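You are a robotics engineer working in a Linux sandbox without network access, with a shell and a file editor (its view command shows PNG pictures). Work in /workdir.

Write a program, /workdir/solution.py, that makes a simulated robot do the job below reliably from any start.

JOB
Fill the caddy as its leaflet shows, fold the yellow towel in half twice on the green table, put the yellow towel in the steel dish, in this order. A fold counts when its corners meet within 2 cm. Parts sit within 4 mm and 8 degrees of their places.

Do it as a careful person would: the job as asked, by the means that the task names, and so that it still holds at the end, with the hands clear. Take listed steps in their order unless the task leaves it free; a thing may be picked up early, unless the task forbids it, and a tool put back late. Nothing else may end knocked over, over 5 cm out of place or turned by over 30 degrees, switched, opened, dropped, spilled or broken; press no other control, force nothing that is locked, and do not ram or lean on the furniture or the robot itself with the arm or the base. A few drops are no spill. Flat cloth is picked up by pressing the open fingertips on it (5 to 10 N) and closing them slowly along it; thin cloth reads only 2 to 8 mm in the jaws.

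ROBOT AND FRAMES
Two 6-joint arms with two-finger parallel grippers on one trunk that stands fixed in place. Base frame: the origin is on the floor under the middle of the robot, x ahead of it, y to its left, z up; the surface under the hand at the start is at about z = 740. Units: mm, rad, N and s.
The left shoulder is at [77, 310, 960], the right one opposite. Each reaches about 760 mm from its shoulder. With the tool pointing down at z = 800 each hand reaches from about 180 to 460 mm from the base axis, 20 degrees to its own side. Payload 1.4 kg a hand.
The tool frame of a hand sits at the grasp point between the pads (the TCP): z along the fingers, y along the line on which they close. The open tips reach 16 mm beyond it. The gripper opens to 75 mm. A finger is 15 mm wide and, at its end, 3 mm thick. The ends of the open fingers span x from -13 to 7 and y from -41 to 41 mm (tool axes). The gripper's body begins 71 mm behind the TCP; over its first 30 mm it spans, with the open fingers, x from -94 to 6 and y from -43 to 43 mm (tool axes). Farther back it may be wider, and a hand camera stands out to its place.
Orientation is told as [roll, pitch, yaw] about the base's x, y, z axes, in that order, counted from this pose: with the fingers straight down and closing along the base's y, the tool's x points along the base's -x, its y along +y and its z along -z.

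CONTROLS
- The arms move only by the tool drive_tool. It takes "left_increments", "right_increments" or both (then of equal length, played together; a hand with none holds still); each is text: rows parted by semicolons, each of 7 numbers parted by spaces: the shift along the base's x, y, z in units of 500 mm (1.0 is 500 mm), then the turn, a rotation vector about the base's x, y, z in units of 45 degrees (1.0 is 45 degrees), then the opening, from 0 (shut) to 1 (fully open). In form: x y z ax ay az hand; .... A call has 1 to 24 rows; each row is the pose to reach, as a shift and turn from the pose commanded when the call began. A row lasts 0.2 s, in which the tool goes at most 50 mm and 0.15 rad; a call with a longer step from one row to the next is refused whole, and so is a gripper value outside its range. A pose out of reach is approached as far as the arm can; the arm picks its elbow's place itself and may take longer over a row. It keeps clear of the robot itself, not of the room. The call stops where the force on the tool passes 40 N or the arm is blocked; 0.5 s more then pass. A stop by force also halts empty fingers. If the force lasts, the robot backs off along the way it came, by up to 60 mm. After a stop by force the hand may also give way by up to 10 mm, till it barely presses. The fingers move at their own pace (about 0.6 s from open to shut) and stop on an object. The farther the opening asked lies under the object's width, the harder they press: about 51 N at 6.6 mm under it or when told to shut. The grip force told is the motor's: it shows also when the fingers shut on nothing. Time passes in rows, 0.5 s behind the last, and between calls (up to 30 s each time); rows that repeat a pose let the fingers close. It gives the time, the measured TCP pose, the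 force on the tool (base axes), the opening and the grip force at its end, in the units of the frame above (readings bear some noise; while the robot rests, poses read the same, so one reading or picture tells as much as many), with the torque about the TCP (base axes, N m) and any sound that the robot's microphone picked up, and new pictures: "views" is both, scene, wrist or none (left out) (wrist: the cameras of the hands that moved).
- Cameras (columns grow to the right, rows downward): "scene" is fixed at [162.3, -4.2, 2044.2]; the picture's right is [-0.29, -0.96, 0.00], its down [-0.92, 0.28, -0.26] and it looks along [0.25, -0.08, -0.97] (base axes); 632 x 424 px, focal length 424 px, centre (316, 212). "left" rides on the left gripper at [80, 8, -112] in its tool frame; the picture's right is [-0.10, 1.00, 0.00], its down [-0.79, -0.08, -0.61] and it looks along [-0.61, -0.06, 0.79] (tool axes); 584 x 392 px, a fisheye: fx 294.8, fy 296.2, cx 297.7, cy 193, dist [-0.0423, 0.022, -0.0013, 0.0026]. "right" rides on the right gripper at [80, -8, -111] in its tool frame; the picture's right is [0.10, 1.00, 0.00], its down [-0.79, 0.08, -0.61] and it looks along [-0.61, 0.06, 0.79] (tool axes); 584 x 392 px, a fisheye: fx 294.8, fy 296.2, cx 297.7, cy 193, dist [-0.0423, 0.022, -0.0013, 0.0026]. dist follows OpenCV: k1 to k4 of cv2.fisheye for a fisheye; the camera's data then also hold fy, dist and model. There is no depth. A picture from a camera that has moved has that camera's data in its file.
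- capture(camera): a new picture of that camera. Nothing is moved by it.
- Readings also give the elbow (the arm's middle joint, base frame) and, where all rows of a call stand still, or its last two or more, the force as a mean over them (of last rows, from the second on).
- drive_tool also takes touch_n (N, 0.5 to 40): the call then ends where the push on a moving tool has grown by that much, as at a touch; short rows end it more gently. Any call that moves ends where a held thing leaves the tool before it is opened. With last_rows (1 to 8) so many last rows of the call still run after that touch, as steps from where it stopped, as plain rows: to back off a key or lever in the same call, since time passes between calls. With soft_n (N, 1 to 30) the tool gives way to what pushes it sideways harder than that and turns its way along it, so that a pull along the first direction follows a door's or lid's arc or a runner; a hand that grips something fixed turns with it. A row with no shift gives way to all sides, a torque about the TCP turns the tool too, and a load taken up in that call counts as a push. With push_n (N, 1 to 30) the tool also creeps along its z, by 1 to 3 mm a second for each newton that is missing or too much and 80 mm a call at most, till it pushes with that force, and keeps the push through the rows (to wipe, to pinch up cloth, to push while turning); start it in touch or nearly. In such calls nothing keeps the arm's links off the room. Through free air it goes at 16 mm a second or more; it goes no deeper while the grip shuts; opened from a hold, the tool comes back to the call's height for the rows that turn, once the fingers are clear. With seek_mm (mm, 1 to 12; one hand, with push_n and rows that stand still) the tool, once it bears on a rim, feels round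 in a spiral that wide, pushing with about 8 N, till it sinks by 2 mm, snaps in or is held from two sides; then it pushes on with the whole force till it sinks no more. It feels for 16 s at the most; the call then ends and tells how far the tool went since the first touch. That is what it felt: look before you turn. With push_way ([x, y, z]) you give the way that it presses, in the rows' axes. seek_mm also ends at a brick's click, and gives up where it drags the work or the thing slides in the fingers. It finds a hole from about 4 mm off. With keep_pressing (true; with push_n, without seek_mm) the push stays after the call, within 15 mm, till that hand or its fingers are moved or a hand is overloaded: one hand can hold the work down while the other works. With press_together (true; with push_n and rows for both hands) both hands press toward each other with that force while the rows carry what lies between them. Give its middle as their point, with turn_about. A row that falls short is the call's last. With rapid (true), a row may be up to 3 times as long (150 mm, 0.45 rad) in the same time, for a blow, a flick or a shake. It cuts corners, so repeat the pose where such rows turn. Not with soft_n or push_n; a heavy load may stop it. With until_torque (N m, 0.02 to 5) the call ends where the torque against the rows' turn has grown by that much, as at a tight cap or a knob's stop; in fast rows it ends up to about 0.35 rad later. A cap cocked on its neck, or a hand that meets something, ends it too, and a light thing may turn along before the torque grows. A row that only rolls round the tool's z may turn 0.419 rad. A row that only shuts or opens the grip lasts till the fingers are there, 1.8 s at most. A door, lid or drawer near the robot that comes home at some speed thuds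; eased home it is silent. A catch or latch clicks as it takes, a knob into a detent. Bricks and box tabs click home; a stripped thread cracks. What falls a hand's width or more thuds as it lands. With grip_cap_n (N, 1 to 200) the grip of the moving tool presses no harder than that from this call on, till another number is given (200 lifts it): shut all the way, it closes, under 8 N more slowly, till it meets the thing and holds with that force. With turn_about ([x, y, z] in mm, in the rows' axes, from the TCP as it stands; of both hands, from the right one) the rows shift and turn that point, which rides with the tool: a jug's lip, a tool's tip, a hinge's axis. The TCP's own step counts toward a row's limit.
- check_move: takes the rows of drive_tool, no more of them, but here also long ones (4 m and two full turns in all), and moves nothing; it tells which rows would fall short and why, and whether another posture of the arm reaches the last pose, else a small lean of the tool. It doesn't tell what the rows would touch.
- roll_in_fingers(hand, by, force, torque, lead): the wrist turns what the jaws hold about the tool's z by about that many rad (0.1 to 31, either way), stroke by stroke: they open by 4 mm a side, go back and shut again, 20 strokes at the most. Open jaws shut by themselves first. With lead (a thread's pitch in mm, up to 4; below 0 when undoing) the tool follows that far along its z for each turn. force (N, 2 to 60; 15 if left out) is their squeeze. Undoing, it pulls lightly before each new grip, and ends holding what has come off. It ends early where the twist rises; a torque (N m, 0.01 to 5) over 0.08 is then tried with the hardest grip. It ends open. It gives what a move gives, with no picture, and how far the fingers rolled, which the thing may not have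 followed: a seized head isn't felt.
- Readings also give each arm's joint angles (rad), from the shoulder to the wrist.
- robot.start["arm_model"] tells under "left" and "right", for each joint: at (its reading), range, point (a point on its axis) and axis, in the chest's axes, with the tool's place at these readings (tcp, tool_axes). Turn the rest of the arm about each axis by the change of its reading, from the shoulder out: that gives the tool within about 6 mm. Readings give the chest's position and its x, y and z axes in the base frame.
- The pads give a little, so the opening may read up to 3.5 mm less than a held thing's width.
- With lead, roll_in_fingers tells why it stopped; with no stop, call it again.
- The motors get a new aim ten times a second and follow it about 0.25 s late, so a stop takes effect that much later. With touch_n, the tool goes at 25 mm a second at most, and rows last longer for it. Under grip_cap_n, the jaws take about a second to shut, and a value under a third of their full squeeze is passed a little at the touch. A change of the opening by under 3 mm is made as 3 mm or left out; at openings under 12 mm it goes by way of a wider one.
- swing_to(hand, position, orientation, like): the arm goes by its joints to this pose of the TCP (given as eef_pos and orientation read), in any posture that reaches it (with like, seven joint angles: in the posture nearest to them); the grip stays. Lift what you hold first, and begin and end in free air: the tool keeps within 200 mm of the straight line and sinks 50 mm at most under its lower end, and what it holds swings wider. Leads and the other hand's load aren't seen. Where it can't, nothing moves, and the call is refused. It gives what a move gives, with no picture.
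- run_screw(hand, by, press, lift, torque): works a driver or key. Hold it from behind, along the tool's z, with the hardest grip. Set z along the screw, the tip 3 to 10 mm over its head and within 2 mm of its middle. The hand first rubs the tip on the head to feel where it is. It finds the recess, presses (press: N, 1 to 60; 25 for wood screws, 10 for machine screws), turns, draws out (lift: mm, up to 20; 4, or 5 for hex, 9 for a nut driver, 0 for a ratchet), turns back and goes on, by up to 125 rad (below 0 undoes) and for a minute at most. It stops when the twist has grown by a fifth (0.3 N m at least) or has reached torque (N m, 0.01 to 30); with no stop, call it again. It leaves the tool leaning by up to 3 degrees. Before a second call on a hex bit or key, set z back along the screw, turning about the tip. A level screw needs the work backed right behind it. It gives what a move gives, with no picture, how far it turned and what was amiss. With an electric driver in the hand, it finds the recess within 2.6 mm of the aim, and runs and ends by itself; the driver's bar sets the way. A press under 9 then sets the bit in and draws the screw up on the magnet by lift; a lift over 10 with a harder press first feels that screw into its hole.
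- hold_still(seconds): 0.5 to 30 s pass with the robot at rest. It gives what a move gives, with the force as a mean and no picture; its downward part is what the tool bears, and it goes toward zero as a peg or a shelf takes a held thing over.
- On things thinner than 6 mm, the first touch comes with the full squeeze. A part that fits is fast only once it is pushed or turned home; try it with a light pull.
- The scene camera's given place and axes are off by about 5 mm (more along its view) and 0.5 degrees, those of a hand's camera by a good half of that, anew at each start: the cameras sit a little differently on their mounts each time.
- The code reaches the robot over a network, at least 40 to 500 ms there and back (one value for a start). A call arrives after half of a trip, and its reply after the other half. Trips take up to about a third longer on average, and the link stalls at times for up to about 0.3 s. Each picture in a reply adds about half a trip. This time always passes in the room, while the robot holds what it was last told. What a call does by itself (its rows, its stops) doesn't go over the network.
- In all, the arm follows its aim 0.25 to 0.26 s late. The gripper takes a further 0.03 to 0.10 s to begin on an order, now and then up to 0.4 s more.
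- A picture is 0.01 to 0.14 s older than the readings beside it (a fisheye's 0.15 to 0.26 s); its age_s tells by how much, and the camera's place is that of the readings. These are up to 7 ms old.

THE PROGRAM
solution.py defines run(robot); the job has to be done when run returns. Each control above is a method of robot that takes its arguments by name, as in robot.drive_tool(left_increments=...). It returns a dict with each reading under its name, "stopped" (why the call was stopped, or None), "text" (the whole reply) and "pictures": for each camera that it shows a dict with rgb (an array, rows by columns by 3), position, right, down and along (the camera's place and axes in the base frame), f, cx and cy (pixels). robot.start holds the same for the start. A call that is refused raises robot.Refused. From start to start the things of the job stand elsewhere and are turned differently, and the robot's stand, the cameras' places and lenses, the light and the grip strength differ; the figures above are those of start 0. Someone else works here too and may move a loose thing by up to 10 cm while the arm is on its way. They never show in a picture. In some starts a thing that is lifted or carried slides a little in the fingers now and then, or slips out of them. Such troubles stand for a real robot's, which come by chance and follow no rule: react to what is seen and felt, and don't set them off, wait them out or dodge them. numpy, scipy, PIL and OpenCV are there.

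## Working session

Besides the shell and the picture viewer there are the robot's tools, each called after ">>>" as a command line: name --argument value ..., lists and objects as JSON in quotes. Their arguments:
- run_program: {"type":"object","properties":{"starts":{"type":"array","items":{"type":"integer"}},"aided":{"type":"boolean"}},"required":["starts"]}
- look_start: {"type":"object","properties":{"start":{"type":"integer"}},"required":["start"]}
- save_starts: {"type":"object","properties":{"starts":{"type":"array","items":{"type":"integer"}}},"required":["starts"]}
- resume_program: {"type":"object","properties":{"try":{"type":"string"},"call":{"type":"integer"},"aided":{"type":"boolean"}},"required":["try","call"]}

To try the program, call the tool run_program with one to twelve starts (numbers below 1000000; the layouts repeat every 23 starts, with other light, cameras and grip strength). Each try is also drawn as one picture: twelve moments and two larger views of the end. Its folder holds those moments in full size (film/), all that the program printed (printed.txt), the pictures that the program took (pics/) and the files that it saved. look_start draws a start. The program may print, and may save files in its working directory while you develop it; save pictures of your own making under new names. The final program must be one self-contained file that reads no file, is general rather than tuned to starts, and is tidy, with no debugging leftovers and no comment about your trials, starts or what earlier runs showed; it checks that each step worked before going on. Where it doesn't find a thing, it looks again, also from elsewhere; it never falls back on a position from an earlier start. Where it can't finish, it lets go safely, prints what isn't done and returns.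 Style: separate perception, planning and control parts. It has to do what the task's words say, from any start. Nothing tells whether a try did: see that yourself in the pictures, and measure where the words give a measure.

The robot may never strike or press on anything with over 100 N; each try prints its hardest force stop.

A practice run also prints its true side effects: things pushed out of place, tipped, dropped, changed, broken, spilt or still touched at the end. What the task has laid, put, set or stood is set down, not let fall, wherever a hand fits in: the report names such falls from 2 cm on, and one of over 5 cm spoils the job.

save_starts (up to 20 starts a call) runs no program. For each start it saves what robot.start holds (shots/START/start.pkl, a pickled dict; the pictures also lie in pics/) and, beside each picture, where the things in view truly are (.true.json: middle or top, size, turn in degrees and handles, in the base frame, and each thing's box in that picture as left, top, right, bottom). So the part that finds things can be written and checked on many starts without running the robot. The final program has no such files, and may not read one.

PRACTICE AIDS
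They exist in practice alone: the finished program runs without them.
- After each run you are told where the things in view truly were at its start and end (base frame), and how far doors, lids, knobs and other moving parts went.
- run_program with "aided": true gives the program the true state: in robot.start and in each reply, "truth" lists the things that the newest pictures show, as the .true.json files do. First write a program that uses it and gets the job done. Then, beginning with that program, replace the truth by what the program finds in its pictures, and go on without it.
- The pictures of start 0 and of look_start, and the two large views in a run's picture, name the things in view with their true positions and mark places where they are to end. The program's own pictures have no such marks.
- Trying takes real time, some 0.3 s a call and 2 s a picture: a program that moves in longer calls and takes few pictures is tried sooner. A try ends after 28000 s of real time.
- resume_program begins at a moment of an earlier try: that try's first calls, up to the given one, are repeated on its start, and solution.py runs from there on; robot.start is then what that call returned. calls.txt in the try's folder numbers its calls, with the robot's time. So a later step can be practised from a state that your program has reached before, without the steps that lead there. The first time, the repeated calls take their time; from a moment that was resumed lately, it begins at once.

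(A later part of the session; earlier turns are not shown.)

```bash
cd /workdir; cat src/i_towel.py
```

```text
from h_caddy import *  # build: drop

# ======================================================================================
# Control: taking and leaving cloth
# ======================================================================================


class Hold:
    """Cloth in a hand: the opening that gathered it, and toward which finger (1 or -1 along y) its edge lies."""

    def __init__(self, opening, edge, pinch=None):
        self.opening, self.edge, self.pinch = opening, edge, pinch


class ClothHands:
    """The ways in which the hands take cloth and leave it."""

    def __init__(self, operator):
        self.operator, self.rig, self.scene, self.space = operator, operator.rig, operator.scene, operator.space
        self.planner = ClothPlanner(self.space)
        self.holds = {}

    def map_towel(self, middle, size=150.0, cell=2.0, z=CLOTH_Z):
        """Look at the towel from above till all of its outline is well seen."""
        self.operator.park("left")
        towel = TowelMap(middle, 225.0 * cell, cell, z)
        points = Grid(np.subtract(middle[:2], size), np.add(middle[:2], size), size).points(z).reshape(-1, 3)
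        for _ in range(4):
            view = self.operator.view("right", points, (300.0, 360.0, 420.0), towel.eyes)
            towel.add(view, self.scene.hidden("towel", "dish"))
            if not towel.area:
                self.scene.lost.add("towel")
                raise Trouble("the towel is not where it was")
            points = towel.doubtful(0.12)[::3]
            if len(points) < 2:
                break
            points = points + 25.0 * line_of_sight(towel.middle, points)[0]
        self.scene.things["towel"] = Heap(towel)
        return towel

    def sight(self, side, point, reach, under=0, z=CLOTH_Z):
        """The corner near the point as the hand's own camera shows it now, in the arm's terms; or None."""
        view = self.operator.look(side)
        patch = TowelMap(point, 130.0, 1.0, z)
        patch.add(view, self.scene.hidden("towel"))
        seen = patch.corner_near(point, reach)
        return seen and (seen.uppermost(view, under) if under else seen).placed(view.slack)

    def sight_edge(self, side, frame):
        """The frame, shifted onto the cloth's edge as the hand's own camera shows it now, in the arm's terms."""
        view = self.operator.look(side)
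        patch = TowelMap(frame.p, 130.0, 1.0, CLOTH_Z + LAYER)
        patch.add(view, self.scene.hidden("towel"))
        edge = patch.edge_near(frame)
        note('edge', side, edge and edge.p - frame.p)
        if edge is None:
            raise Trouble("the towel's edge is not where it was")
        return view.slack @ edge

    def hover(self, side, pose, opening):
        """Bring the hand to where its camera shows the cloth that it is to touch at this pose."""
        self.operator.note_arms()
        above = self.planner.sighting(side, pose, opening)
        if above is None:
            raise Trouble(f"the {side} hand cannot get at the towel")
        self.operator.go(side, above, opening, ignore=("towel",))

    def press(self, poses, force):
        """Bring the fingertips down to these poses from just above, and press them on the cloth."""
        rig = self.rig
        above = {side: pose.shifted(8.0 * UP) for side, pose in poses.items()}
        rig.follow({side: [pose] for side, pose in above.items()}, step=25.0)
        rig.settle(above, 1.0, 2)
        rig.nudge({side: rig.arms[side].give(pose, -force * UP, pose.to_world(FINGER_TIP * UP)) - 8.0 * np.eye(6)[2]
                   for side, pose in poses.items()}, step=10.0, rest=2)

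    def wipe(self, openings, still):
        """Bring the fingers to these openings slowly; one (1 or -1 along y; 0 for neither) stays where it is."""
        arms = self.rig.arms
        changes = {side: opening - arms[side].width for side, opening in openings.items()}
        shares = np.linspace(0.0, 1.0, 2 + round(max(map(abs, changes.values())) / 7.0))[1:]
        shifts = {side: -still[side] * changes[side] / 2 * unit(at_height(self.rig.hand(side).R[:, 1], 0.0))
                  for side in openings}
        done = self.rig.drive({side: [arms[side].aim.shifted(share * shifts[side]) for share in shares] for side in openings},
                              {side: list(arms[side].width + shares * changes[side]) for side in openings})
        if not done:
            self.rig.grip(openings, 2)
        return shifts

    def gather(self, side, pose, hold, force, least, most=FULL_OPENING):
        """Shut the open fingertips on the cloth, toward the inner one, and lift it a little; tells whether they hold enough."""
        self.press({side: pose}, force)
        shift = self.wipe({side: 0.0}, {side: -0.9 * hold.edge})[side]
        self.rig.move(side, pose.shifted(0.6 * shift + 18.0 * UP), step=12.0)
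        self.holds[side] = hold
        note('pinch', side, hold.opening, force, 'tilt', tilt_of(pose) * 57, 'width', self.rig.arms[side].width)
        if not least <= self.rig.arms[side].width <= most:
            self.leave({side: pose.shifted(0.6 * shift)})
        return side in self.holds

    def take_corner(self, pinch, reach=35.0):
        """Pinch the corner, by one grasp after the other until the fingers hold all of its layers."""
        side, grasps = pinch.side, pinch.grasps
        for k, grasp in enumerate(grasps):
            self.operator.note_arms()
            pose = self.planner.beside(pinch.anew(pinch.corner, grasps[k:]))[1]
            if pose is not None:
                self.hover(side, pose, grasp.opening)
                seen = self.sight(side, pinch.corner.point, reach, pinch.corner.under, pinch.rim)
                note('sight', side, seen and (seen.point - pinch.corner.point, round(seen.flaw, 1)))
                if seen is None or seen.inward @ pinch.corner.inward < 0.8:
                    raise Trouble("the towel's corner is not where it was")
                pinch, pose = self.planner.beside(pinch.anew(seen, grasps[k:]))
            if pose is None:
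                raise Trouble(f"the {side} hand cannot reach the towel's corner")
            hold = Hold(grasp.opening, -np.sign(pose.R[:, 1] @ pinch.across), pinch)
            if self.gather(side, pose, hold, grasp.force, grasp.least, SINGLE_LAYER if pinch.corner.under else FULL_OPENING):
                return
        raise Trouble(f"the {side} hand does not get hold of the towel")

    def scoop(self, scoop):
        """Shut the leaning hand on the cloth's edge."""
        side, rig, shares = scoop.side, self.rig, np.linspace(0.0, 1.0, 9)[1:]
        for deeper in (0.0, 5.0):
            self.hover(side, scoop.pose, scoop.OPENING)
            pose = scoop.pose.shifted(self.sight_edge(side, scoop.edge).p - scoop.edge.p - 0.4 * deeper * UP)
            rig.move(side, pose.shifted(8.0 * (UP - scoop.edge.R[:, 0])), pose, step=20.0)
            rig.settle({side: pose}, 1.0, 2)
            slide = scoop.slide + deeper * scoop.edge.R[:, 0]
            if not rig.drive({side: [rig.arms[side].aim.shifted(share * slide) for share in shares]},
                             {side: list(scoop.OPENING * (1.0 - shares))}):
                rig.grip({side: 0.0}, 2)
            note('scoop', side, rig.arms[side].width)
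            if rig.arms[side].width > 1.0:
                self.holds[side] = Hold(scoop.OPENING, 0.0)
                return
            self.slip_off(side, -scoop.edge.R[:, 0])
        raise Trouble(f"the {side} hand does not get hold of the towel's edge")

    def slip_off(self, side, away):
        """Open the leaning hand in the air and draw it back from the cloth."""
        self.holds.pop(side, None)
        self.rig.grip({side: 36.0}, 3)
        hand = self.rig.hand(side)
        self.rig.move(side, hand.shifted(-40.0 * hand.R[:, 2]), hand.shifted(60.0 * (away - hand.R[:, 2])), step=25.0)

    def back_out(self, side, away):
        """Open the leaning hand over the cloth, keeping its lower finger up, and draw it out from under what it held."""
        arm, hand = self.rig.arms[side], self.rig.hand(side)
        upward = np.sign(hand.R[2, 1]) * hand.R[:, 1]
        steps = ((12.0, 0.0), (18.0, 0.0), (24.0, 0.0), (30.0, 3.0), (36.0, 10.0), (40.0, 22.0), (40.0, 38.0), (40.0, 55.0))
        self.holds.pop(side)
        self.rig.drive({side: [arm.aim.shifted(max(width - 22.0, 0.0) / 2 * upward + back * (away + UP / 4)) for width, back in steps]},
                       {side: [width for width, _ in steps]})
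        self.operator.rise(side, 70.0)

    def check_holds(self):
        if any(self.rig.arms[side].width < 1.0 for side in self.holds):
            raise Trouble("the towel has slipped out of the fingers")

    def lift_off(self, poses):
        self.rig.follow({side: [self.space.lifted(side, pose, pose.p[2] + rise) or pose for rise in (10.0, 45.0)]
                         for side, pose in poses.items()}, step=15.0)

    def leave(self, poses, force=3.0):
        """Set the held cloth down, and wipe what the fingers have gathered flat again toward its edge."""
        self.press(poses, force)
        holds = {side: self.holds.pop(side) for side in poses}
        shifts = self.wipe({side: min(hold.opening + 12.0, FULL_OPENING) for side, hold in holds.items()},
                           {side: -hold.edge for side, hold in holds.items()})
        self.lift_off({side: pose.shifted(shifts[side]) for side, pose in poses.items()})

    def let_go(self):
        """Lower whatever cloth the hands still hold onto the table, open them and go up."""
        downs = {}
        for side in self.holds:
            hand = self.rig.hand(side)
            poses = (self.planner.hand_at(side, at_height(hand.p + shift, CLOTH_Z + 15.0), bearing(-hand.R[:, 0]), lean=True)
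                     for shift in (0.3 * (hand.p[2] - CLOTH_Z - 40.0) * heading(0.0), np.zeros(3)))
            downs[side] = next((pose for pose in poses if self.planner.free(side, pose, 50.0)), hand)
        self.holds = {}
        if downs:
            self.rig.follow({side: [pose] for side, pose in downs.items()}, step=25.0)
            self.rig.grip({side: 50.0 for side in downs}, 3)
        for side in SIDES:
            if self.rig.hand(side).p[2] < TABLE_Z + 110.0:
                self.operator.rise(side, 60.0)

    def drag(self, drag):
        """Take a corner and draw it along; it is left at the end, unless the other hand is to take its partner."""
        side = drag.pinch.side
        self.operator.park(other(side))
        self.take_corner(drag.pinch)
        self.rig.move(side, *drag.way[:-1], drag.way[-1].shifted(12.0 * UP), step=28.0)
        self.check_holds()
        if drag.partner is None:
            self.leave({side: drag.way[-1]})

    def haul(self, haul):
        """Take the heap by its middle and slide it along the table."""
        side = haul.side
        self.operator.park(other(side))
        self.hover(side, haul.first, 60.0)
        if not self.gather(side, haul.first, Hold(60.0, 0.0), 8.0, 1.0):
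            raise Trouble(f"the {side} hand does not get hold of the towel")
        self.rig.move(side, haul.last.shifted(15.0 * UP), haul.last.shifted(6.0 * UP), step=22.0)
        self.holds.pop(side)
        self.rig.grip({side: 55.0}, 3)
        self.operator.rise(side, 70.0)


# ======================================================================================
# Control: spreading, folding and stowing the towel
# ======================================================================================
ROUNDS = 18


def line_between(corners):
    """The frame on the line from the "right" to the "left" corner, with y that way, and the hem's span along it."""
    across = at_height(corners["left"] - corners["right"], 0.0)
    span = min(np.linalg.norm(across), TOWEL_WIDTH + 3.0)
    height = (corners["left"][2] + corners["right"][2]) / 2
    return Pose(at_height(corners["right"] + span / 2 * unit(across), height), rot_z(bearing(across) - math.pi / 2)), span


class TowelWork(ClothHands):
    """Spreads the towel, folds it twice and lays it in the dish."""

    def __init__(self, operator):
        super().__init__(operator)
        self.tried, self.left_at, self.drags = [], None, 0
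        self.folds, self.yaw, self.slides, self.stowed = 0, 0.0, 0, False
        self.skew, self.misses, self.refolds = SKEW, None, 0

    def spread(self, towel):
        """Make one move toward holding a short hem in both hands; tells whether they now do."""
        for move in filter(None, self.planner.spreading_moves(towel, self.left_at, self.drags >= 4)):
            kind = (type(move), getattr(move, "partner", None) is None)
            if not any(kind == before and np.linalg.norm(move.point - point) < 15.0 for before, point in self.tried):
                break
        else:
            self.tried = []
            raise Trouble("no corner of the towel can be taken")
        self.tried = self.tried[-3:] + [(kind, move.point)]
        if isinstance(move, Haul):
            note('haul', move.side, move.first.p, move.last.p)
            self.haul(move)
            return False
        if isinstance(move, Pair):
            note('pair', [(pinch.corner.point, round(pinch.corner.flaw, 1), round(pinch.yaw, 1)) for pinch in move.pinches.values()])
            self.take_pair(move)
            self.lay_out()
            return False
        self.drags += 1
        note('drag', move.pinch.side, move.pinch.hem, move.pinch.sense, move.pinch.corner.point, move.pinch.corner.flaw, move.way[-1].p, move.cost, move.partner)
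        self.drag(move)
        self.left_at = at_height(move.way[-1].to_world(TIP_REACH * UP), CLOTH_Z)
        if move.partner is not None:
            self.take_partner(other(move.pinch.side), move.partner)
        return move.partner is not None

    def take_partner(self, side, expected):
        """Find the other end of the hem that one hand holds, and take it with this one."""
        held, patch = self.rig.hand(other(side)).p, TowelMap(expected, 260.0, 2.0)
        points = Grid(expected[:2] - 70.0, expected[:2] + 70.0, 70.0).points(CLOTH_Z).reshape(-1, 3)
        for _ in range(2):
            patch.add(self.operator.view(side, points, (260.0, 320.0, 380.0), patch.eyes), self.scene.hidden("towel", "dish"))
            partner = patch.hem_end(held, INWARD_HEM[side])
            self.log_map(patch, 'partner', expected, partner and (partner.point, round(partner.flaw, 1)))
            if partner is not None:
                return self.take_corner(hem_pinch(side, partner))
        raise Trouble("the hem's other corner does not lie free")

    def take_pair(self, pair):
        self.operator.park("left")
        for side in SIDES[::-1]:
            self.take_corner(pair.pinches[side])
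            self.holds[side].pinch = pair.stances[side]

    def pinches(self):
        return {side: self.holds[side].pinch for side in SIDES}

    def hem_hands(self, line, span, *stop):
        return self.planner.hem_hands(self.pinches(), line, span, *stop)

    def carry_hem(self, line, span, way, step=25.0, rest=1):
        """Carry the held side through these places (ahead, height), counted from a line on the table."""
        self.carry([self.hem_hands(line, span, *stop) for stop in way], step, rest)

    def carry(self, stops, step, rest=1):
        if None in stops:
            raise Trouble("the hands cannot carry the towel there")
        if not self.rig.follow({side: [stop[side] for stop in stops] for side in SIDES}, step=step, rest=rest):
            raise Trouble("the hands were stopped with the towel")
        self.check_holds()

    def lift(self, site):
        """Lift the held hem off the table where it lies, and bring it over the site."""
        line = line_between({side: at_height(self.rig.hand(side).p, CLOTH_Z) for side in SIDES})[0]
        self.drags, self.left_at = 0, None
        for share in (0.3, 0.6, 1.0) if self.rig.hand("right").p[2] < TABLE_Z + 150.0 else ():
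            stop = (0.0, 0.6 * share * TOWEL_LENGTH)
            if share == 1.0 or self.hem_hands(line.toward(site, share), TOWEL_WIDTH, *stop):
                self.carry_hem(line.toward(site, share), TOWEL_WIDTH, [stop], 30.0, 0)

    def hang(self, site, shake):
        self.carry_hem(site, TOWEL_WIDTH, [HANG], 35.0, 6)
        if shake:
            beats = [site.R @ beat for beat in [(30.0, 0.0, 0.0), (-20.0, 0.0, -55.0)] * 4 + [(0.0, 0.0, 0.0)] * 6]
            self.rig.drive({side: [self.rig.arms[side].aim.shifted(beat) for beat in beats] for side in SIDES}, rapid=True)
        self.log('hang')

    def lay_out(self):
        """Lay the hanging towel out away from the robot, which leaves its other hem free."""
        site, way = self.planner.flat_site(self.pinches()) or (None, None)
        if site is None:
            raise Trouble("there is no room to lay the towel out")
        self.lift(site)
        self.hang(site, True)
        self.carry_hem(site, TOWEL_WIDTH, way)
        self.holds = {}
        self.rig.grip({side: 50.0 for side in SIDES}, 4)
        self.lift_off({side: self.rig.hand(side) for side in SIDES})
        self.scene.things["towel"].middle = site.to_world((TOWEL_LENGTH / 2, 0.0, 0.0))

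    def lower_corners(self, line, reach):
        """The square corners near this line's ends, each as its own hand sees it."""
        found = {}
        for side in SIDES:
            seen = self.sight(side, line.to_world((0.0, OUTWARD[side] * TOWEL_WIDTH / 2, 0.0)), reach)
            note('lower', side, seen and (seen.point, round(seen.flaw, 1), line.R.T @ seen.inward * 10))
            if seen is not None and seen.flaw < 3.0 and seen.inward @ line.R @ unit((1.0, -OUTWARD[side], 0.0)) > 0.85:
                found[side] = seen.point
        return found

    def bring_over(self, line):
        """Bring the held hem over the half that lies on the table; gives the lower corners near this line, or None."""
        self.carry_hem(line @ self.skew, TOWEL_WIDTH, OVER, 22.0, 0)
        corners = {}
        for shift in (0.0, -40.0):
            self.carry_hem(line @ self.skew, TOWEL_WIDTH, [(80.0 + shift, 55.0)], 22.0)
            corners.update(self.lower_corners(line.shifted((shift + 10.0) * line.R[:, 0]), 65.0))
            if len(corners) == 2:
                break
        self.log('near', False)
        if len(corners) == 2 and abs(np.linalg.norm(corners["left"] - corners["right"]) - TOWEL_WIDTH) < 12.0:
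            return corners
        return None

    def lay_over(self, corners):
        """Set the held hem down on the lower corners, and see how well it meets them."""
        line, span = line_between(corners)
        self.carry_hem(line @ self.skew, span, [(STUB + 25.0, 30.0 + LAYER)], 15.0)
        corners.update(self.lower_corners(line, 15.0))
        line, span = line_between(corners)
        hands = self.hem_hands(line @ self.skew, span, STUB, 2 * LAYER - 4.0, False)
        if hands is None:
            raise Trouble("the hands cannot set the towel down")
        self.log('before', False)
        self.leave(hands, 2.0)
        self.log('left')
        self.folds, self.yaw, self.misses = 1, bearing(line.R[:, 0]), None
        self.scene.things["towel"].middle = line.to_world((ONCE_FOLDED[0] / 2, 0.0, 0.0))
        self.misses = {side: self.miss(side, hands[side], corners[side], line) for side in SIDES}
        note('misses', self.misses)

    def miss(self, side, hand, lower, line):
        """Where the upper corner lies as seen from the lower one, in the line's axes; or None if they are not seen."""
        self.hover(side, hand, 50.0)
        view = self.operator.look(side)
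        inward = np.array([1.0, -OUTWARD[side]])
        frame = view.slack.inverse() @ Pose(lower, line.R @ np.diag([*inward, 1.0]))
        upper, outer = layer_ends(view, frame, CLOTH_Z + LAYER, True), layer_ends(view, frame, CLOTH_Z, False)
        note('layers', side, upper, outer)
        if upper is None or outer is None:
            return None
        return inward * np.where(upper - outer > 4.0, upper - outer, np.minimum(upper, 2.0))[:2]

    def first_fold_is_true(self):
        """Whether the corners meet well enough to fold again; if not, the next hem is aimed to make up for the miss."""
        if self.misses is None or any(miss is None for miss in self.misses.values()):
            return self.refolds >= 2
        ends = {side: np.array([0.0, OUTWARD[side] * TOWEL_WIDTH / 2, 0.0]) for side in SIDES}
        errors = {side: np.append(self.misses[side], 0.0) + end - SKEW.to_world(end) for side, end in ends.items()}
        turn = (errors["right"][0] - errors["left"][0]) / TOWEL_WIDTH
        self.skew = self.skew @ Pose(-0.3 * (errors["left"] + errors["right"]), rot_z(-0.6 * turn))
        note('errors', errors)
        return np.abs(list(errors.values())).max() < 12.0 + 2.0 * self.refolds

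    def fold_once(self):
        """Hang the towel by the hem that the hands hold, lay its lower half on the table and bring that hem back over it.

        If either hem is not straight, the towel is only laid out flatter.
        """
        self.folds = 0
        site = self.planner.fold_site(self.pinches())
        if site is None:
            raise Trouble("there is no room to fold the towel")
        note('site', site.p, bearing(site.R[:, 0]))
        self.lift(site)
        sound = all(hold.pinch.corner.flaw < 1.8 and self.rig.arms[side].width < 6.5 for side, hold in self.holds.items())
        note('widths', [self.rig.arms[side].width for side in SIDES])
        for attempt in range(2 * sound):
            self.hang(site, attempt > 0)
            self.carry_hem(site, TOWEL_WIDTH, DRAPE)
            corners = self.bring_over(site)
            if corners is not None:
                self.lay_over(corners)
                return
        self.lay_out()

    def take_top(self, folded):
        """Take the upper layer of the once folded towel by its hem."""
        self.operator.park("left")
        for side in SIDES[::-1]:
            corner = folded.corner(-1, OUTWARD[side], 1)
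            self.take_corner(hem_pinch(side, corner).anew(corner, UPPER_EDGE), 50.0)

    def follow_corner(self, page, reach):
        """Count the page's stops from where the staying corner now is, within `reach`; gives how far that has slid."""
        view = self.operator.look("right")
        frame = view.slack.inverse() @ page.base
        ends = layer_ends(view, frame, CLOTH_Z, False, reach / 2 - 5.0, reach + 5.0)
        note('staying', page.base.p, ends)
        if ends is None or np.linalg.norm(ends) > reach:
            return 0.0
        page.base = page.base.shifted(page.base.R @ ends)
        return np.linalg.norm(ends)

    def lay_page(self, page, stops):
        way = [page.at("right", *stop) for stop in stops]
        if None in way:
            raise Trouble("the right hand cannot lay the towel's side down")
        self.rig.move("right", *way, step=14.0)
        self.rig.settle({"right": way[-1]}, 1.5, 1)

    def fold_again(self, page):
        """Turn the left side of the once folded towel over onto its right side."""
        across = page.base.R[:, 1]
        self.take_corner(page.pinch)
        self.log('held', False)
        self.lay_page(page, [(page.base.to_local(self.rig.hand("right").to_world(TIP_REACH * UP))[1], 22.0, 0.45)])
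        self.scoop(page.scoop)
        self.log('shut', False)
        self.carry([page.both(*stop) for stop in page.RISING], 16.0)
        self.follow_corner(page, 40.0)
        self.log('top', False)
        self.carry([page.both(*stop) for stop in page.FALLING], 16.0)
        self.log('near')
        self.slip_off("left", across)
        self.lay_page(page, page.LAYING)
        slid = self.follow_corner(page, 20.0)
        self.log('laid', False)
        if slid > 4.0:
            self.lay_page(page, page.LAYING[1:])
            self.log('laid2')
        self.back_out("right", -across)
        self.log('out')
        self.folds, self.yaw = 2, bearing(page.base.R[:, 0])
        self.scene.things["towel"].middle = page.result().frame.p

    def find_dish(self):
        dish = self.scene.things["dish"].pose
        points = dish.to_world([(x, y, 15.0) for x in (-160.0, 0.0, 160.0) for y in (-130.0, 0.0, 130.0)])
        views = []
        for _ in range(2):
            views.append(self.operator.view("right", points, (330.0, 380.0, 430.0), [view.camera.pose.p for view in views]))
        found = search_dish(views, self.scene.calibration)
        note('dish', dish.p, found and found.pose.p)
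        if found is None:
            raise Trouble("the dish is not where it was")
        self.scene.things["dish"] = found

    def take_spine(self, pinch):
        """Pinch all layers of the twice folded towel by the middle of its spine."""
        for grasp in pinch.grasps:
            pinch = pinch.anew(pinch.corner, [grasp])
            pose, middle = self.planner.pinch_hand(pinch), pinch.corner.point + pinch.inset * pinch.corner.ahead
            if pose is None:
                break
            self.hover("right", pose, grasp.opening)
            pose = pose.shifted(self.sight_edge("right", Pose(middle, rot_z(bearing(pinch.corner.behind)))).p - middle)
            if self.gather("right", pose, Hold(grasp.opening, -np.sign(pose.R[:, 1] @ pinch.across)), grasp.force, 5.5):
                return
        raise Trouble("the right hand does not get hold of all the layers")

    def stow(self, folded):
        """Slide the twice folded towel over the rim into the dish, or as far toward it as one hold allows."""
        if not self.slides:
            self.find_dish()
        slide, rig = self.planner.stowing(folded) or self.planner.stowing(folded, 3), self.rig
        if slide is None:
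            raise Trouble("the right hand cannot bring the towel to the dish")
        note('stow', slide.pinch.sense, slide.complete, [round(tilt_of(pose), 2) for pose in slide.way[::3]])
        self.take_spine(slide.pinch)
        self.log('pinched')
        last = slide.way[-1]
        self.yaw, self.scene.things["towel"].middle = bearing(slide.result.frame.R[:, 0]), slide.result.frame.p
        for k in range(len(ENTRY), 0, -1) if slide.complete and self.film else ():  # build: drop
            rig.move("right", *slide.way[:len(slide.way) - k + 1], step=15.0, rest=0); slide.way = slide.way[len(slide.way) - k + 1:] or [last]; self.log('entry')  # build: drop
        rig.move("right", *slide.way, step=15.0)
        self.slides, self.stowed = self.slides + 1, slide.complete
        self.holds["right"].edge *= self.wiping
        self.leave({"right": last.shifted((-4.0 if slide.complete else 6.0 - SLIDE_HEIGHT) * UP)})

    def find_towel(self):
        if "towel" in self.scene.lost or "towel" not in self.scene.things:
            self.scene.lost.discard("towel")
            self.operator.survey()
        if "towel" not in self.scene.things:
            raise Trouble("the towel cannot be found")
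        size, cell = (100.0, 1.5) if self.folds else (150.0, 2.0)
        return self.map_towel(self.scene.things["towel"].middle, size, cell, DISH_FLOOR + LAYER if self.stowed else CLOTH_Z)

    def lies_in_dish(self, folded):
        corners = self.scene.things["dish"].pose.to_local([corner.point for corner in folded.corners()])
        return folded.fits(TWICE_FOLDED, 10.0) and np.all(np.abs(corners[:, :2]) < np.add(DISH_HALF[:2], 5.0))

    def advance(self):
        """Look at the towel and take the next step; tells whether none is left."""
        towel = self.find_towel()
        folded = towel.rectangle(self.yaw) if self.folds else None
        self.log_map(towel, 'rect' if folded else 'hems', self.folds, folded and (folded.frame.p, round(bearing(folded.frame.R[:, 0]), 2), folded.size, round(folded.stray)))
        if self.stowed and self.lies_in_dish(folded):
            return True
        self.stowed = False
        if self.folds == 2 and folded.fits(TWICE_FOLDED, 6.0):
            self.stow(folded)
        elif self.folds == 1 and folded.fits(ONCE_FOLDED, 40.0):
            page = Page(self.planner, folded)
            if folded.fits(ONCE_FOLDED) and self.first_fold_is_true() and page.is_feasible():
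                self.fold_again(page)
            else:
                self.refolds += 1
                self.take_top(folded)
                self.fold_once()
        else:
            self.folds = 0
            if self.spread(towel):
                self.fold_once()
        return False

    def finish(self):
        """Fold the towel twice and lay it in the dish."""
        for _ in range(ROUNDS):
            try:
                if self.advance():
                    return
            except Trouble as trouble:
                note('TROUBLE', trouble)
                print(f"Trying again: {trouble}.")
                self.let_go()
        raise Trouble("the towel does not come right")
```

```bash
cd /workdir; cat src/e_cloth.py
```

```text
from e_transfer import *  # build: drop

# ======================================================================================
# Planning: pinching, dragging and folding cloth
# ======================================================================================
SIGHT_DISTANCE = 90.0
OUTWARD = {"left": 1.0, "right": -1.0}
INWARD_HEM = {"left": "ahead", "right": "behind"}
# Dragged by a corner, the bulk of the cloth follows this far behind, with the short hem at this angle to it.
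TRAIL, TRAIL_ANGLE = 200.0, 0.6


def tilt_of(pose):
    """The angle between the pose's z axis and the vertical."""
    return math.acos(min(1.0, abs(pose.R[2, 2])))


def polyline(points, spacing):
    """Points along the straight lines through these, at most `spacing` apart, without the first one."""
    return np.vstack([np.linspace(start, end, 2 + int(np.linalg.norm(end - start) / spacing))[1:]
                      for start, end in zip(points[:-1], points[1:])])


def trail(path, bulk):
    """Where the bulk of the cloth is while a corner goes along the path."""
    places = []
    for point in path:
        bulk = point + (bulk - point) * min(1.0, TRAIL / (np.linalg.norm(bulk - point) + 1e-6))
        places.append(bulk)
    return np.array(places)


def first_found(choices):
    return next((choice for choice in choices if choice is not None), None)


class Grasp:
    """A way to pinch so many layers: the fingers' opening and push, and how far the outer tip stands beyond the edge.

    If it does, it stands on the table and turns the edge up; else both tips gather a ridge.
    """

    def __init__(self, layers, opening, out, force, inset=None):
        self.layers, self.opening, self.out, self.force = layers, opening, out, force
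        inner = LAYER * layers * 0.55
        self.height, self.cant = (inner / 2, math.asin(inner / opening)) if out > 0.0 else (1.0 + LAYER * (layers - 1), 0.0)
        self.inset = inset or 8.0 + 8.0 * layers
        self.least = 2.6 * layers - 1.4


# By layers, in the order in which they are tried.
BY_EDGE = {1: [Grasp(1, 40.0, 10.0, 7.0), Grasp(1, 48.0, 10.0, 8.0), Grasp(1, 52.0, 12.0, 10.0)],
           2: [Grasp(2, 48.0, 10.0, 11.0, 42.0), Grasp(2, 52.0, 12.0, 12.0, 42.0), Grasp(2, 58.0, 12.0, 13.0, 42.0)]}
BY_SPINE = [Grasp(3, opening, 8.0, force, TWICE_FOLDED[0] / 2) for opening, force in ((52.0, 10.0), (56.0, 12.0), (60.0, 14.0))]
UPPER_EDGE = [Grasp(1, 36.0, 6.0, 3.0), Grasp(1, 34.0, 3.0, 1.5), Grasp(1, 38.0, 7.0, 4.5)]
FROM_TOP = [Grasp(1, 40.0, -8.0, 6.0), Grasp(1, 48.0, -8.0, 7.0), Grasp(1, 56.0, -8.0, 8.0)]
# A single layer that is held by its faces reads no more than this.
SINGLE_LAYER = 3.3


def grasps_for(corner):
    return BY_EDGE[1][:1] * (corner.flaw < FLAT_FLAW) + FROM_TOP


class Pinch:
    """Two fingertips that close across a corner's hem "ahead" or "behind", by the first of these grasps.

    The hand looks along that hem (sense 1) or back (sense -1), turned by `toe` and with its tips tilted by `tilt`.
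    """

    def __init__(self, side, corner, hem, grasps, sense=1.0, tilt=0.0, toe=0.0, rim=CLOTH_Z):
        self.side, self.corner, self.hem, self.grasps, self.grasp = side, corner, hem, grasps, grasps[0]
        self.sense, self.tilt, self.toe, self.rim, self.opening = sense, tilt, toe, rim, grasps[0].opening
        along, beside = (corner.ahead, corner.behind) if hem == "ahead" else (corner.behind, corner.ahead)
        inward, depth = unit(beside - (beside @ along) * along), self.opening - self.grasp.out
        self.yaw, self.across = bearing(sense * along) + toe, rot_z(toe) @ inward
        self.cant = self.grasp.cant * np.sign(np.cross(heading(self.yaw), inward)[2])
        slant = np.clip((beside @ along) / max(beside @ inward, 0.1), 0.0, 0.5)
        self.inset = self.grasp.inset + depth * slant + self.opening / 2 * abs(math.sin(toe))
        self.point = at_height(corner.point + self.inset * along + (depth - self.opening / 2) * inward,
                               TABLE_Z + self.grasp.height + LAYER * corner.under)

    def anew(self, corner, grasps, more_tilt=0.0):
        return Pinch(self.side, corner, self.hem, grasps, self.sense, self.tilt + more_tilt, self.toe, self.rim)


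def hem_pinch(side, corner):
    """One of the two pinches that hold a hem: the hands face each other, tilted and toed out to make room."""
    tilt, toe = (0.15, 0.0) if side == "left" else (0.3, -0.3)
    return Pinch(side, corner, INWARD_HEM[side], BY_EDGE[1] + FROM_TOP[:2], 1.0, tilt, toe)


class Scoop:
    """A leaning hand that shuts on an edge of the cloth, from below and above. The frame's x runs inward from the edge."""

    OPENING, CANT = 52.0, 0.6
    START = np.array([OPENING / 2 * math.cos(CANT), 0.0, 3.0 + (OPENING / 2 + 2.5) * math.sin(CANT)])
    END = np.array([OPENING * math.cos(CANT) - 4.0, 0.0, 8.0])

    def __init__(self, side, edge, pose):
        self.side, self.edge, self.pose, self.slide = side, edge, pose, edge.R @ (self.END - self.START)


# The held hem's way, as (ahead, height) from the line on which the corners are to meet: the towel hangs free,
# its lower half is draped on the table, and the hem comes back over it.
HANG, DRAPE, OVER = (-30.0, 400.0), ((15.0, 365.0), (112.0, 273.0), (243.0, 135.0)), ((177.0, 119.0), (115.0, 92.0))
# So much of the cloth falls beyond the fingers that let go of a hem.
STUB = 17.0
# In the second fold the inner layer gains on the outer one. Part of that is allowed for by laying the hem askew in the first.
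SKEW = Pose((0.0, -5.0, 0.0), rot_z(10.0 / TOWEL_LENGTH))


class Page:
    """The second fold: the left side of the once folded towel is turned over onto its right side, like a page.

    The right hand has that side by the hems and the left one farther on. They lean apart to make room, and past
    the top the left one lets go. Stops are (across, height, the right hand's cant) from the corner that stays.
    """

    HOLDS = {"right": 42.0, "left": 165.0}
    RISING, FALLING = ((232.0, 75.0, 0.3), (175.0, 128.0, 0.3)), ((120.0, 120.0, 0.45), (85.0, 92.0, 0.7))
    LAYING = ((52.0, 48.0, 0.9), (32.0, 24.0, 0.9))

    def __init__(self, planner, folded):
        self.planner, self.base = planner, Pose(at_height(folded.corner(-1, -1).point, TABLE_Z), folded.frame.R)
        self.pinch = Pinch("right", folded.corner(-1, 1), "behind", BY_EDGE[2], rim=CLOTH_Z + LAYER / 2)
        edge = self.base @ Pose((self.HOLDS["left"], folded.size[1] + 5.0, 0.0), rot_z(-math.pi / 2))
        self.scoop = Scoop("left", edge, self.hand("left", edge.to_world(Scoop.START), -Scoop.CANT, Scoop.OPENING))

    def hand(self, side, point, cant, opening=36.0):
        pose = self.planner.hand_at(side, point, bearing(self.base.R[:, 0]), cant=cant, most=0.4)
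        return pose if self.planner.free(side, pose, opening) else None

    def at(self, side, across, height, cant):
        return self.hand(side, self.base.to_world((self.HOLDS[side], across, height)), cant)

    def both(self, across, height, cant):
        """The two hands at a stop, or None."""
        for more in np.arange(0.0, 0.5, 0.05):
            hands = {"right": self.at("right", across, height, cant + more / 2),
                     "left": self.at("left", across, height, -Scoop.CANT - more)}
            if None not in hands.values() and self.planner.apart(hands, 36.0 if height < 100.0 > across else 5.0):
                return hands
        return None

    def is_feasible(self):
        return bool(self.scoop.pose and self.planner.pinch_hand(self.pinch) and all(self.at("right", *stop) for stop in self.LAYING)
                    and all(self.both(*stop) for stop in self.FALLING + self.RISING))

    def result(self):
        return Rectangle(self.base @ Pose((*TWICE_FOLDED / 2, CLOTH_Z - TABLE_Z), np.eye(3)), TWICE_FOLDED)


class Drag:
    """A corner's way over the table, as the poses of the hand that has pinched it.

    With `partner`, the hand keeps its hold, and the hem's other corner is expected there.
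    """

    def __init__(self, pinch, way, cost=0.0, partner=None):
        self.pinch, self.way, self.cost, self.partner = pinch, way, cost, partner
        self.point = pinch.point


# The twice folded towel is drawn by its spine, which is held this far from the opposite side (its tail) and this high.
# It can turn about its tail and go straight ahead. The spine passes the dish's rim through these places (ahead, height).
SLIDE_ARM, SLIDE_HEIGHT = 116.0, 20.0
ENTRY = ((-45.0, 45.0), (5.0, 64.0), (45.0, 58.0), (70.0, 38.0), (92.0, 18.0), (120.0, 14.0), (152.0, 14.0))


def tail_of(folded):
    """The frame on the table at the middle of the twice folded towel's open side, with x toward its spine."""
    return Pose(at_height(folded.frame.to_world((0.0, -folded.size[1] / 2, 0.0)), TABLE_Z), folded.frame.R @ rot_z(math.pi / 2))


def with_tail(tail):
    return Rectangle(tail @ Pose((TWICE_FOLDED[1] / 2, 0.0, CLOTH_Z - TABLE_Z), rot_z(-math.pi / 2)), TWICE_FOLDED)


class Slide:
    """The twice folded towel's way, as the poses of the hand that has pinched its spine; it may end short of the dish."""

    def __init__(self, pinch, way, result, complete):
        self.pinch, self.way, self.result, self.complete = pinch, way, result, complete


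class Haul:
    """The heap's way over the table, as the first and last pose of the hand that has its middle."""

    def __init__(self, side, first, last):
        self.side, self.first, self.last, self.point = side, first, last, first.p


class Stance:
    """How a hand that has taken a corner roughly is to stand while the towel hangs, in the terms of a hem's pinch."""

    def __init__(self, inset, toe):
        self.inset, self.toe, self.tilt, self.opening = inset, toe, 0.0, 0.0


class Pair:
    """Two corners that the hands take at once to lay the towel out: the pinch and the stance of each hand."""

    def __init__(self, pinches, stances):
        self.pinches, self.stances = pinches, stances
        self.point = np.mean([pinch.point for pinch in pinches.values()], axis=0)


class ClothPlanner:
    """Chooses where the towel is spread and folded, and the hands' poses on it."""

    def __init__(self, space):
        self.space, self.scene = space, space.scene

    def caddy_berth(self):
        """The least y of the caddy's middle that leaves room for the towel."""
        return min(270.0, self.scene.calibration.table.p[1] + TABLE_HALF[1] - CADDY_HALF[0] - 30.0)

    def front(self):
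        """The place before the robot, between the caddy and the dish, at which the towel is spread."""
        calibration, dish = self.scene.calibration, self.scene.things["dish"].pose
        dish_edge = dish.p[1] + np.abs(dish.R[1, :2]) @ DISH_HALF[:2]
        y = max(min(-50.0, calibration.caddy.p[1] - CADDY_HALF[0] - 200.0), dish_edge + 220.0)
        return np.array([max(350.0, calibration.table.p[0] - TABLE_HALF[0] + 110.0), y, CLOTH_Z])

    def room(self, points, *but):
        """The distance of each point on the table from its edges and from the things on it."""
        gaps = [thing.distance(points + 5.0 * UP) for name, thing in self.scene.things.items()
                if name not in ("towel", *but) and name not in self.scene.seated]
        return np.min(gaps if "table" in but else [*gaps, self.scene.calibration.inside_table(points)], axis=0)

    def room_for(self, cloth, *but):
        return self.room(polyline([corner.point for corner in cloth.corners() * 2][:5], 40.0), *but).min()

    def hand_at(self, side, point, yaw, tilt=0.0, rise=0.0, lean=False, most=0.85, cant=0.0):
        """The hand with its fingertips at the point, tilted as much more as it takes to reach there and `rise` higher.

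        Without `lean` it tilts about the line on which the fingers close, so that both tips stay level.
        None if `most` is not enough.
        """
        azimuth = self.space.kinematics[side].azimuth(point)
        for more in np.arange(0.0, most + 0.01, 0.05):
            axes = (rot(-more * heading(azimuth + math.pi / 2)) @ hand_axes(yaw, tilt, cant) if lean
                    else hand_axes(yaw, tilt + more * np.sign(math.cos(yaw - azimuth)), cant))
            pose = tip_pose(point, axes)
            if self.space.reaches(side, pose, 0.12) and self.space.reaches(side, pose.shifted(rise * UP), 0.08):
                return pose
        return None

    def free(self, side, pose, opening, *ignore):
        return pose is not None and self.space.clearance(side, pose, opening, ignore=("towel", "arm", *ignore)) > 6.0

    def pinch_hand(self, pinch):
        """The hand's pose for the pinch, or None."""
        pose = self.hand_at(pinch.side, pinch.point, pinch.yaw, pinch.tilt, 45.0, most=max(0.7 - pinch.tilt, 0.0), cant=pinch.cant)
        return pose if self.free(pinch.side, pose, pinch.opening) else None

    def beside(self, pinch):
        """The pinch, tilted as much more as it takes to keep clear of the other hand, and the hand's pose for it."""
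        for more in np.arange(0.0, 0.26, 0.05):
            tilted = pinch.anew(pinch.corner, pinch.grasps, more)
            pose = self.pinch_hand(tilted)
            if pose and self.space.clearance(pinch.side, pose, pinch.opening, ignore=("towel",)) > 5.0:
                return tilted, pose
        return pinch, None

    def sighting(self, side, pose, opening):
        """A pose a little way back from this one, from which the hand's camera shows what the fingers will touch; or None."""
        sign = np.sign(wrap(self.space.kinematics[side].azimuth(pose.p) - bearing(-pose.R[:, 0])))
        for turn, far in itertools.product((0.0, 0.15, 0.3, -0.15), (SIGHT_DISTANCE, 0.75 * SIGHT_DISTANCE)):
            axes = rot_z(sign * turn) @ pose.R
            back = Pose(pose.p - far * axes[:, 2], axes)
            back = self.space.lifted(side, back, back.p[2])
            if back and np.linalg.norm(back.p - pose.p) < 1.3 * far and self.space.clearance(side, back, opening, ignore=("towel",)) > 3.0:
                return back
        return None

    def apart(self, hands, opening):
        return self.space.gap(*(self.space.balls(side, pose, opening) for side, pose in hands.items())) > 18.0

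    # ---- Spreading ----

    def drag_way(self, pinch, path, turns, down):
        """The hand's poses that take the pinched corner along the path, turned by these angles, and maybe down; or None."""
        way, grasp = [], pinch.point + 10.0 * pinch.across - pinch.corner.point
        heights = np.where(self.scene.things["dish"].distance(path + 5.0 * UP) < 70.0, 60.0, 38.0)
        for point, turn, height in zip(path, turns, heights):
            last = down and len(way) == len(path) - 1
            point = at_height(point + rot_z(turn) @ grasp, CLOTH_Z + (0.0 if last else height))
            level = self.hand_at(pinch.side, point, pinch.yaw + turn, rise=45.0, most=0.7) if last else None
            way.append(level or self.hand_at(pinch.side, point, pinch.yaw + turn, rise=45.0, lean=True, most=0.7))
< truncated lines 292-327 >
...+ 1.5 * min(room, 45.0) - 25.0 * abs(turn - 1.25) - 0.4 * max(reach - 580.0, 0.0)
            if room > 5.0 and reach < 670.0 and span > 325.0:
                choices.append((merit - 0.02 * length, end, rot_z(-sign * math.pi / 4) @ back))
        for side, (_, end, inward) in itertools.product(SIDES[::-1], sorted(choices, key=lambda choice: -choice[0])[:10]):
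            path = polyline([corner.point, end], 60.0)
            drag = self.drag([side], corner, hem, path, [inward] * len(path))
            if drag is not None:
                return drag
        return None

    def haul(self, towel):
        """The haul that brings the heap before the robot; or None."""
        goal = self.front() + (20.0, -20.0, 0.0)
        for side in SIDES[::-1] if np.linalg.norm(goal - towel.middle) > 40.0 else ():
            yaw = self.space.kinematics[side].azimuth(towel.middle)
            first = self.hand_at(side, towel.middle + 4.0 * UP, yaw, rise=70.0)
            last = first and self.hand_at(side, goal + 4.0 * UP, yaw, tilt_of(first), 70.0)
            if self.free(side, first, FULL_OPENING) and self.free(side, last, FULL_OPENING):
                return Haul(side, first, last)
        return None

    def align(self, towel, hem):
        """The drag that should leave the hem before the robot, slanting so that its trailing corner can be tugged; or None."""
        front, gaps, choices = self.front(), Heap(towel).gaps, []
        vias = Grid((280.0, front[1] - 360.0), (640.0, front[1] + 280.0), 70.0).points(CLOTH_Z).reshape(-1, 3)
        for end, ahead, out, via in itertools.product(hem.flat, (60.0, 120.0), (130.0, 190.0), [None, *vias[self.room(vias) > 50.0]]):
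            corner, goal = getattr(hem, end), front + (ahead, OUTWARD[end] * out, 0.0)
            path = polyline([corner.point, goal] if via is None else [corner.point, via, goal], 50.0)
            bulk = trail(path, towel.middle)
            spans = np.linalg.norm(bulk - path, axis=1)
            back = rot_z(-OUTWARD[end] * TRAIL_ANGLE) @ unit(bulk[-1] - goal)
            askew, partner = wrap(bearing(OUTWARD[end] * back) + 1.35 + 0.55 * OUTWARD[end]), goal + TOWEL_WIDTH * back
            cost = 100.0 * abs(askew) + 1.5 * max(150.0 - spans.min(), 0.0) + TRAIL - spans[-1] + 1.5 * len(path)
            cost += max(120.0 - self.room(bulk[1:]).min(initial=120.0), 0.0) + 0.7 * max(front[0] - partner[0], 0.0)
            cost += 0.2 * max(path[:, 0].max() - 520.0, 0.0) + 3.0 * max(40.0 - self.room(path).min(), 0.0)
            cost += 0.15 * np.sum(np.maximum(30.0 - towel.grid.lookup(gaps, path[1:4], 30.0), 0.0))
            over_cloth = towel.grid.lookup(gaps, path - (bulk - towel.middle), 30.0).min() < -45.0
            if np.linalg.norm(bulk[-1] - towel.middle) > 25.0 and spans.min() > 70.0 and not over_cloth:
                choices.append((cost, corner, INWARD_HEM[end], path, bulk - path))
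        return first_found(self.drag(SIDES, *choice[1:]) for choice in sorted(choices, key=lambda choice: choice[0])[:15])

    def tugs(self, towel, hem, side):
        """Pulls on the hem's corner at this side, as (cost, path, the bulk's path, the other corner thereafter).

        A corner that trails over the table comes to lie flat, so a bunched one has to be drawn along some way.
        """
        corner, mate, sign = getattr(hem, side), getattr(hem, other(side)), OUTWARD[side]
        out, flat = unit(corner.point - mate.point), other(side) in hem.flat and mate.flaw < 1.0
        beside = sign * wrap(bearing(towel.middle - corner.point) - bearing(-out))
        pulls = list(itertools.product(np.arange(0.0, 1.66, 0.15), np.arange(80.0, 381.0, 30.0)))
        for turn, length in [(0.0, max(TOWEL_WIDTH - hem.span, 5.0))] * flat + pulls:
            path = polyline([corner.point, corner.point + length * (rot_z(-sign * turn) @ out)], 50.0)
            bulk = trail(path, towel.middle)
            angle = beside + (TRAIL_ANGLE - beside) * min(length / 250.0, 1.0)
            back = -out if length < 70.0 else rot_z(-sign * angle) @ unit(bulk[-1] - path[-1])
            point = path[-1] + (TOWEL_WIDTH - 12.0) * back
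            travel, askew = np.linalg.norm(point - mate.point), wrap(bearing(sign * back) + 1.25)
            cost = 0.1 * length + 40.0 * abs(askew) + 40.0 * corner.flaw
            cost += 0.0 if flat else max(160.0 - travel, 0.0) + 50.0 * abs(turn - 0.85)
            cost += 0.5 * max(90.0 - self.room(bulk).min(), 0.0) + 0.3 * max(40.0 - self.room(path).min(), 0.0)
            cost += max(90.0 - self.room(point[None])[0], 0.0) + max(300.0 - point[0], 0.0)
            cost += 0.4 * max(np.linalg.norm((point - self.space.kinematics[other(side)].base)[:2]) - 480.0, 0.0)
            if abs(askew) < 0.8 and self.room(path, "dish").min() > 30.0 and (flat or travel > 90.0 and turn > 0.5):
                square = [-back, rot_z(sign * math.pi / 2) @ back][::int(-sign)]
                yield cost, path, bulk - path, Corner(point, *square, 0.0)

    def tug(self, towel, hem):
        """The drag by which one hand, holding on, brings the hem's other corner flat to the other hand; or None."""
        sides = [side for side in hem.flat if self.pinch_hand(hem_pinch(side, getattr(hem, side)))]
        choices = sorted(((*tug, side) for side in sides for tug in self.tugs(towel, hem, side)), key=lambda tug: tug[0])
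        for cost, path, inwards, partner, side in choices[:25]:
            second = self.pinch_hand(hem_pinch(other(side), partner)) if cost < 200.0 else None
            drag = second and self.drag_by(hem_pinch(side, getattr(hem, side)), path, inwards, False)
            if drag and self.apart({side: drag.way[-1], other(side): second}, 48.0):
                return Drag(drag.pinch, drag.way, cost, partner.point)
        return None

    def pair(self, corners, most_askew):
        """The best way for the hands to take these two corners at once; or None."""
        right, left = sorted(corners, key=lambda corner: corner.point[1])
        ends, line = {"left": left, "right": right}, left.point - right.point
        if np.linalg.norm(line) < 130.0 or abs(bearing(line) - math.pi / 2) > most_askew:
            return None
        inset, options = max(20.0, (TOWEL_WIDTH - np.linalg.norm(line)) / 2), {side: [] for side in SIDES}
        for side, hem, sense in itertools.product(SIDES, ("ahead", "behind"), (1.0, -1.0)):
            pinch = Pinch(side, ends[side], hem, grasps_for(ends[side]), sense)
            pose, turn = self.pinch_hand(pinch), OUTWARD[side] * wrap(pinch.yaw - bearing(line) + math.pi / 2)
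            if pose is not None:
                kept = np.clip(turn, -0.8, 0.6)
                stance = Stance(inset, OUTWARD[side] * (math.pi / 2 + kept))
                options[side].append((tilt_of(pose) + 0.4 * abs(turn - kept), pose, pinch, stance))
        for both in sorted(itertools.product(*options.values()), key=lambda both: both[0][0] + both[1][0]):
            poses, pinches, stances = (dict(zip(SIDES, part)) for part in list(zip(*both))[1:])
            if self.apart(poses, 56.0):
                return Pair(pinches, stances)
        return None

    def spreading_moves(self, towel, left_at, afresh):
        """Moves that bring a short hem nearer to being held at both ends, the most promising first; or None for each.

        With `afresh`, laying the towel out anew goes before dragging it about.
        """
        hems, tips = towel.hems(left_at), towel.tips()
        ends = [(hem.left, hem.right) for hem in hems if max(hem.left.flaw, hem.right.flaw) < BUNCHED_FLAW]
        pairs = (self.pair(corners, 1.4) for corners in ends + list(itertools.combinations(tips[:4], 2)))
        yield from (self.tug(towel, hem) for hem in hems)
        yield from pairs if afresh else (self.pair(corners, 0.9) for corners in ends)
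        yield from (self.align(towel, hem) for hem in hems)
        yield from (self.stretch(towel, corner, np.arange(0.95, 1.6, 0.1)) for corner in tips[:1])
        yield from pairs if towel.area > 0.55 * TOWEL_WIDTH * TOWEL_LENGTH else ()
        yield self.haul(towel)
        yield from pairs
        for corner in tips[:4]:
            yield self.stretch(towel, corner, np.arange(-0.25, 2.1, 0.15))

    # ---- Folding ----

    def hem_hands(self, pinches, line, span, ahead, height, lean=True):
        """The hands that hold a side of this span stretched, `ahead` of a line on the table and `height` above it; or None."""
        hands = {}
        for side, pinch in pinches.items():
            point = line.to_world((ahead, OUTWARD[side] * (span / 2 - pinch.inset - 1.5), height))
            yaw = bearing(-OUTWARD[side] * line.R[:, 1]) + pinch.toe
            hands[side] = self.hand_at(side, point, yaw, pinch.tilt, 0.0 if lean else 45.0, lean, 1.1)
            if not self.free(side, hands[side], 0.0 if lean else pinch.opening):
                return None
        return hands if self.apart(hands, 10.0) else None

    def site(self, pinches, length, place, stops, suits=bool):
        """The line near `place` (x, y, yaw) from which the held cloth is to lie ahead over this length; or None.

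        The hands have to reach the stops there, and the cloth as it will lie has to suit what follows.
        """
        steps = itertools.product((0.0, 20.0, -20.0, -40.0), np.arange(-120.0, 121.0, 20.0), (0.0, 0.1, -0.1, 0.2, -0.2))
        choices = []
        for step in steps:
            x, y, yaw = np.add(place, step)
            line = Pose((x, y, CLOTH_Z), rot_z(yaw))
            cloth = Rectangle(line.shifted(length / 2 * line.R[:, 0]), np.array([length, TOWEL_WIDTH]))
            room = self.room_for(cloth)
            if room > 15.0:
                choices.append((np.linalg.norm(np.multiply(step, (1.5, 1.0, 250.0))) - 2.0 * min(room, 50.0), line, cloth))
        for _, line, cloth in sorted(choices, key=lambda choice: choice[0]):
            if all(self.hem_hands(pinches, line, TOWEL_WIDTH, *stop) for stop in stops) and suits(cloth):
                return line
        return None

    def fold_site(self, pinches):
        """The line on the table at which the first fold's corners are to meet; or None."""
        def suits(folded, play):
            pages = [Page(self, Rectangle(folded.frame.shifted(shift), folded.size)) for shift in play]
            return all(page.is_feasible() for page in pages)

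        stops = [HANG, *DRAPE, *OVER, (0.0, 2.0, False), (55.0, 2.0, False)]
        plays = ([(0.0, 0.0, 0.0), (30.0, 10.0, 0.0), (30.0, -10.0, 0.0), (-15.0, 0.0, 0.0)], [(0.0, 0.0, 0.0)])
        return first_found(self.site(pinches, ONCE_FOLDED[0], (320.0, -70.0, 0.0), stops, lambda folded: suits(folded, play))
                           for play in plays)

    def flat_site(self, pinches):
        """The line from which the towel can be laid out, and the hem's way over as much of its length as has room; or None."""
        for length in (TOWEL_LENGTH, TOWEL_LENGTH - 40.0, TOWEL_LENGTH - 80.0):
            way = (*DRAPE, (length - 25.0, 40.0), (length + 5.0, 10.0))
            line = self.site(pinches, length, (330.0, -70.0, 0.0), (HANG, *way))
            if line is not None:
                return line, way
        return None

    # ---- Stowing ----

    def gate(self):
        """The frame on the table at the middle of the dish's left rim, with x across the dish."""
        dish = self.scene.things["dish"].pose
        across = rot_z(wrap(2 * bearing(dish.R[:, 0])) / 2 - math.pi / 2)
        return Pose(at_height(dish.p - DISH_HALF[1] * across[:, 0], TABLE_Z), across)

    def tracks(self, folded):
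        """Free ways for the twice folded towel to the dish's rim, as frames of its tail; the shortest first."""
        start, gate = tail_of(folded), self.gate()
        for forward, veer in [(0.0, 0.0), *itertools.product(np.arange(30.0, 211.0, 30.0), (0.0, 0.4, 0.8, 1.2))]:
            veered = start @ Pose(np.zeros(3), rot_z(veer))
            turning = veered @ Pose((forward, 0.0, 0.0), np.eye(3))
            goal = gate.to_world((max(gate.to_local(turning.p)[0] + 60.0, -folded.size[1] / 2), 0.0, 0.0))
            course = bearing(goal - turning.p)
            turns = np.linspace(0.0, wrap(course - bearing(veered.R[:, 0]) + 2.0) - 2.0, 4)
            stops = [start, veered, *(turning @ Pose(np.zeros(3), rot_z(turn)) for turn in turns), Pose(goal, rot_z(course))]
            track = [tail for before, after in zip(stops, stops[1:]) for tail in straight(before, after, 25.0, 0.2)]
            bound = [tail.R[:, 0] @ gate.R[:, 0] > 0.6 for tail in track]
            if all(self.room_for(with_tail(tail), "table", *["dish"] * int(inbound)) > 5.0
                   for tail, inbound in zip(track[2:], bound[2:])):
                yield [tail for tail, inbound in zip(track, bound)
                       if not inbound or gate.to_local(tail.to_world((SLIDE_ARM, 0.0, 0.0)))[0] < ENTRY[0][0] - 10.0]

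    def slide_by(self, pinch, folded, track):
        """The slide by this pinch along the track and into the dish, as far as the right hand can follow it."""
        grip, way = pinch.yaw - bearing(folded.frame.R[:, 1]), []
        stops = [tail @ Pose((SLIDE_ARM, 0.0, SLIDE_HEIGHT), np.eye(3)) for tail in track]
        for stop in stops + [self.gate() @ Pose((ahead, 0.0, height), np.eye(3)) for ahead, height in ENTRY]:
            pose = first_found(self.hand_at("right", stop.p, bearing(stop.R[:, 0]) + grip, lean=lean, most=most, cant=pinch.cant)
                               for lean, most in ((False, 0.3), (True, 0.7), (False, 0.6)))
            if not self.free("right", pose, 12.0, "dish"):
                count = min(len(way), len(track))
                return Slide(pinch, way[:count], with_tail(track[count - 1]) if count else folded, False)
            way.append(pose)
        return Slide(pinch, way, with_tail(self.gate() @ Pose((DISH_HALF[1] - TWICE_FOLDED[1] / 2, 0.0, 0.0), np.eye(3))), True)

    def stowing(self, folded, holds=2):
        """The first of at most so many slides that take the twice folded towel into the dish; or None."""
        oblique = (Pinch("right", folded.corner(1, 1), "ahead", BY_SPINE, 1.0, 0.0, -toe) for toe in np.arange(0.0, 0.66, 0.05))
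        pinches = [next((pinch for pinch in options if (pose := self.pinch_hand(pinch)) and tilt_of(pose) < 0.35 and self.sighting("right", pose, 52.0)), None)
                   for options in (oblique, [Pinch("right", folded.corner(1, 1), "ahead", BY_SPINE, -1.0)])]
        pinches = list(filter(None, pinches))
        for track in self.tracks(folded) if pinches else ():
            slide = max((self.slide_by(pinch, folded, track) for pinch in pinches), key=lambda slide: len(slide.way))
            ends = (Rectangle(slide.result.frame.shifted((play, 0.0, 0.0)), TWICE_FOLDED) for play in (18.0, 0.0))
            if slide.complete or holds > 1 and len(slide.way) > 3 and all(self.stowing(end, holds - 1) for end in ends):
                return slide
        return None
```

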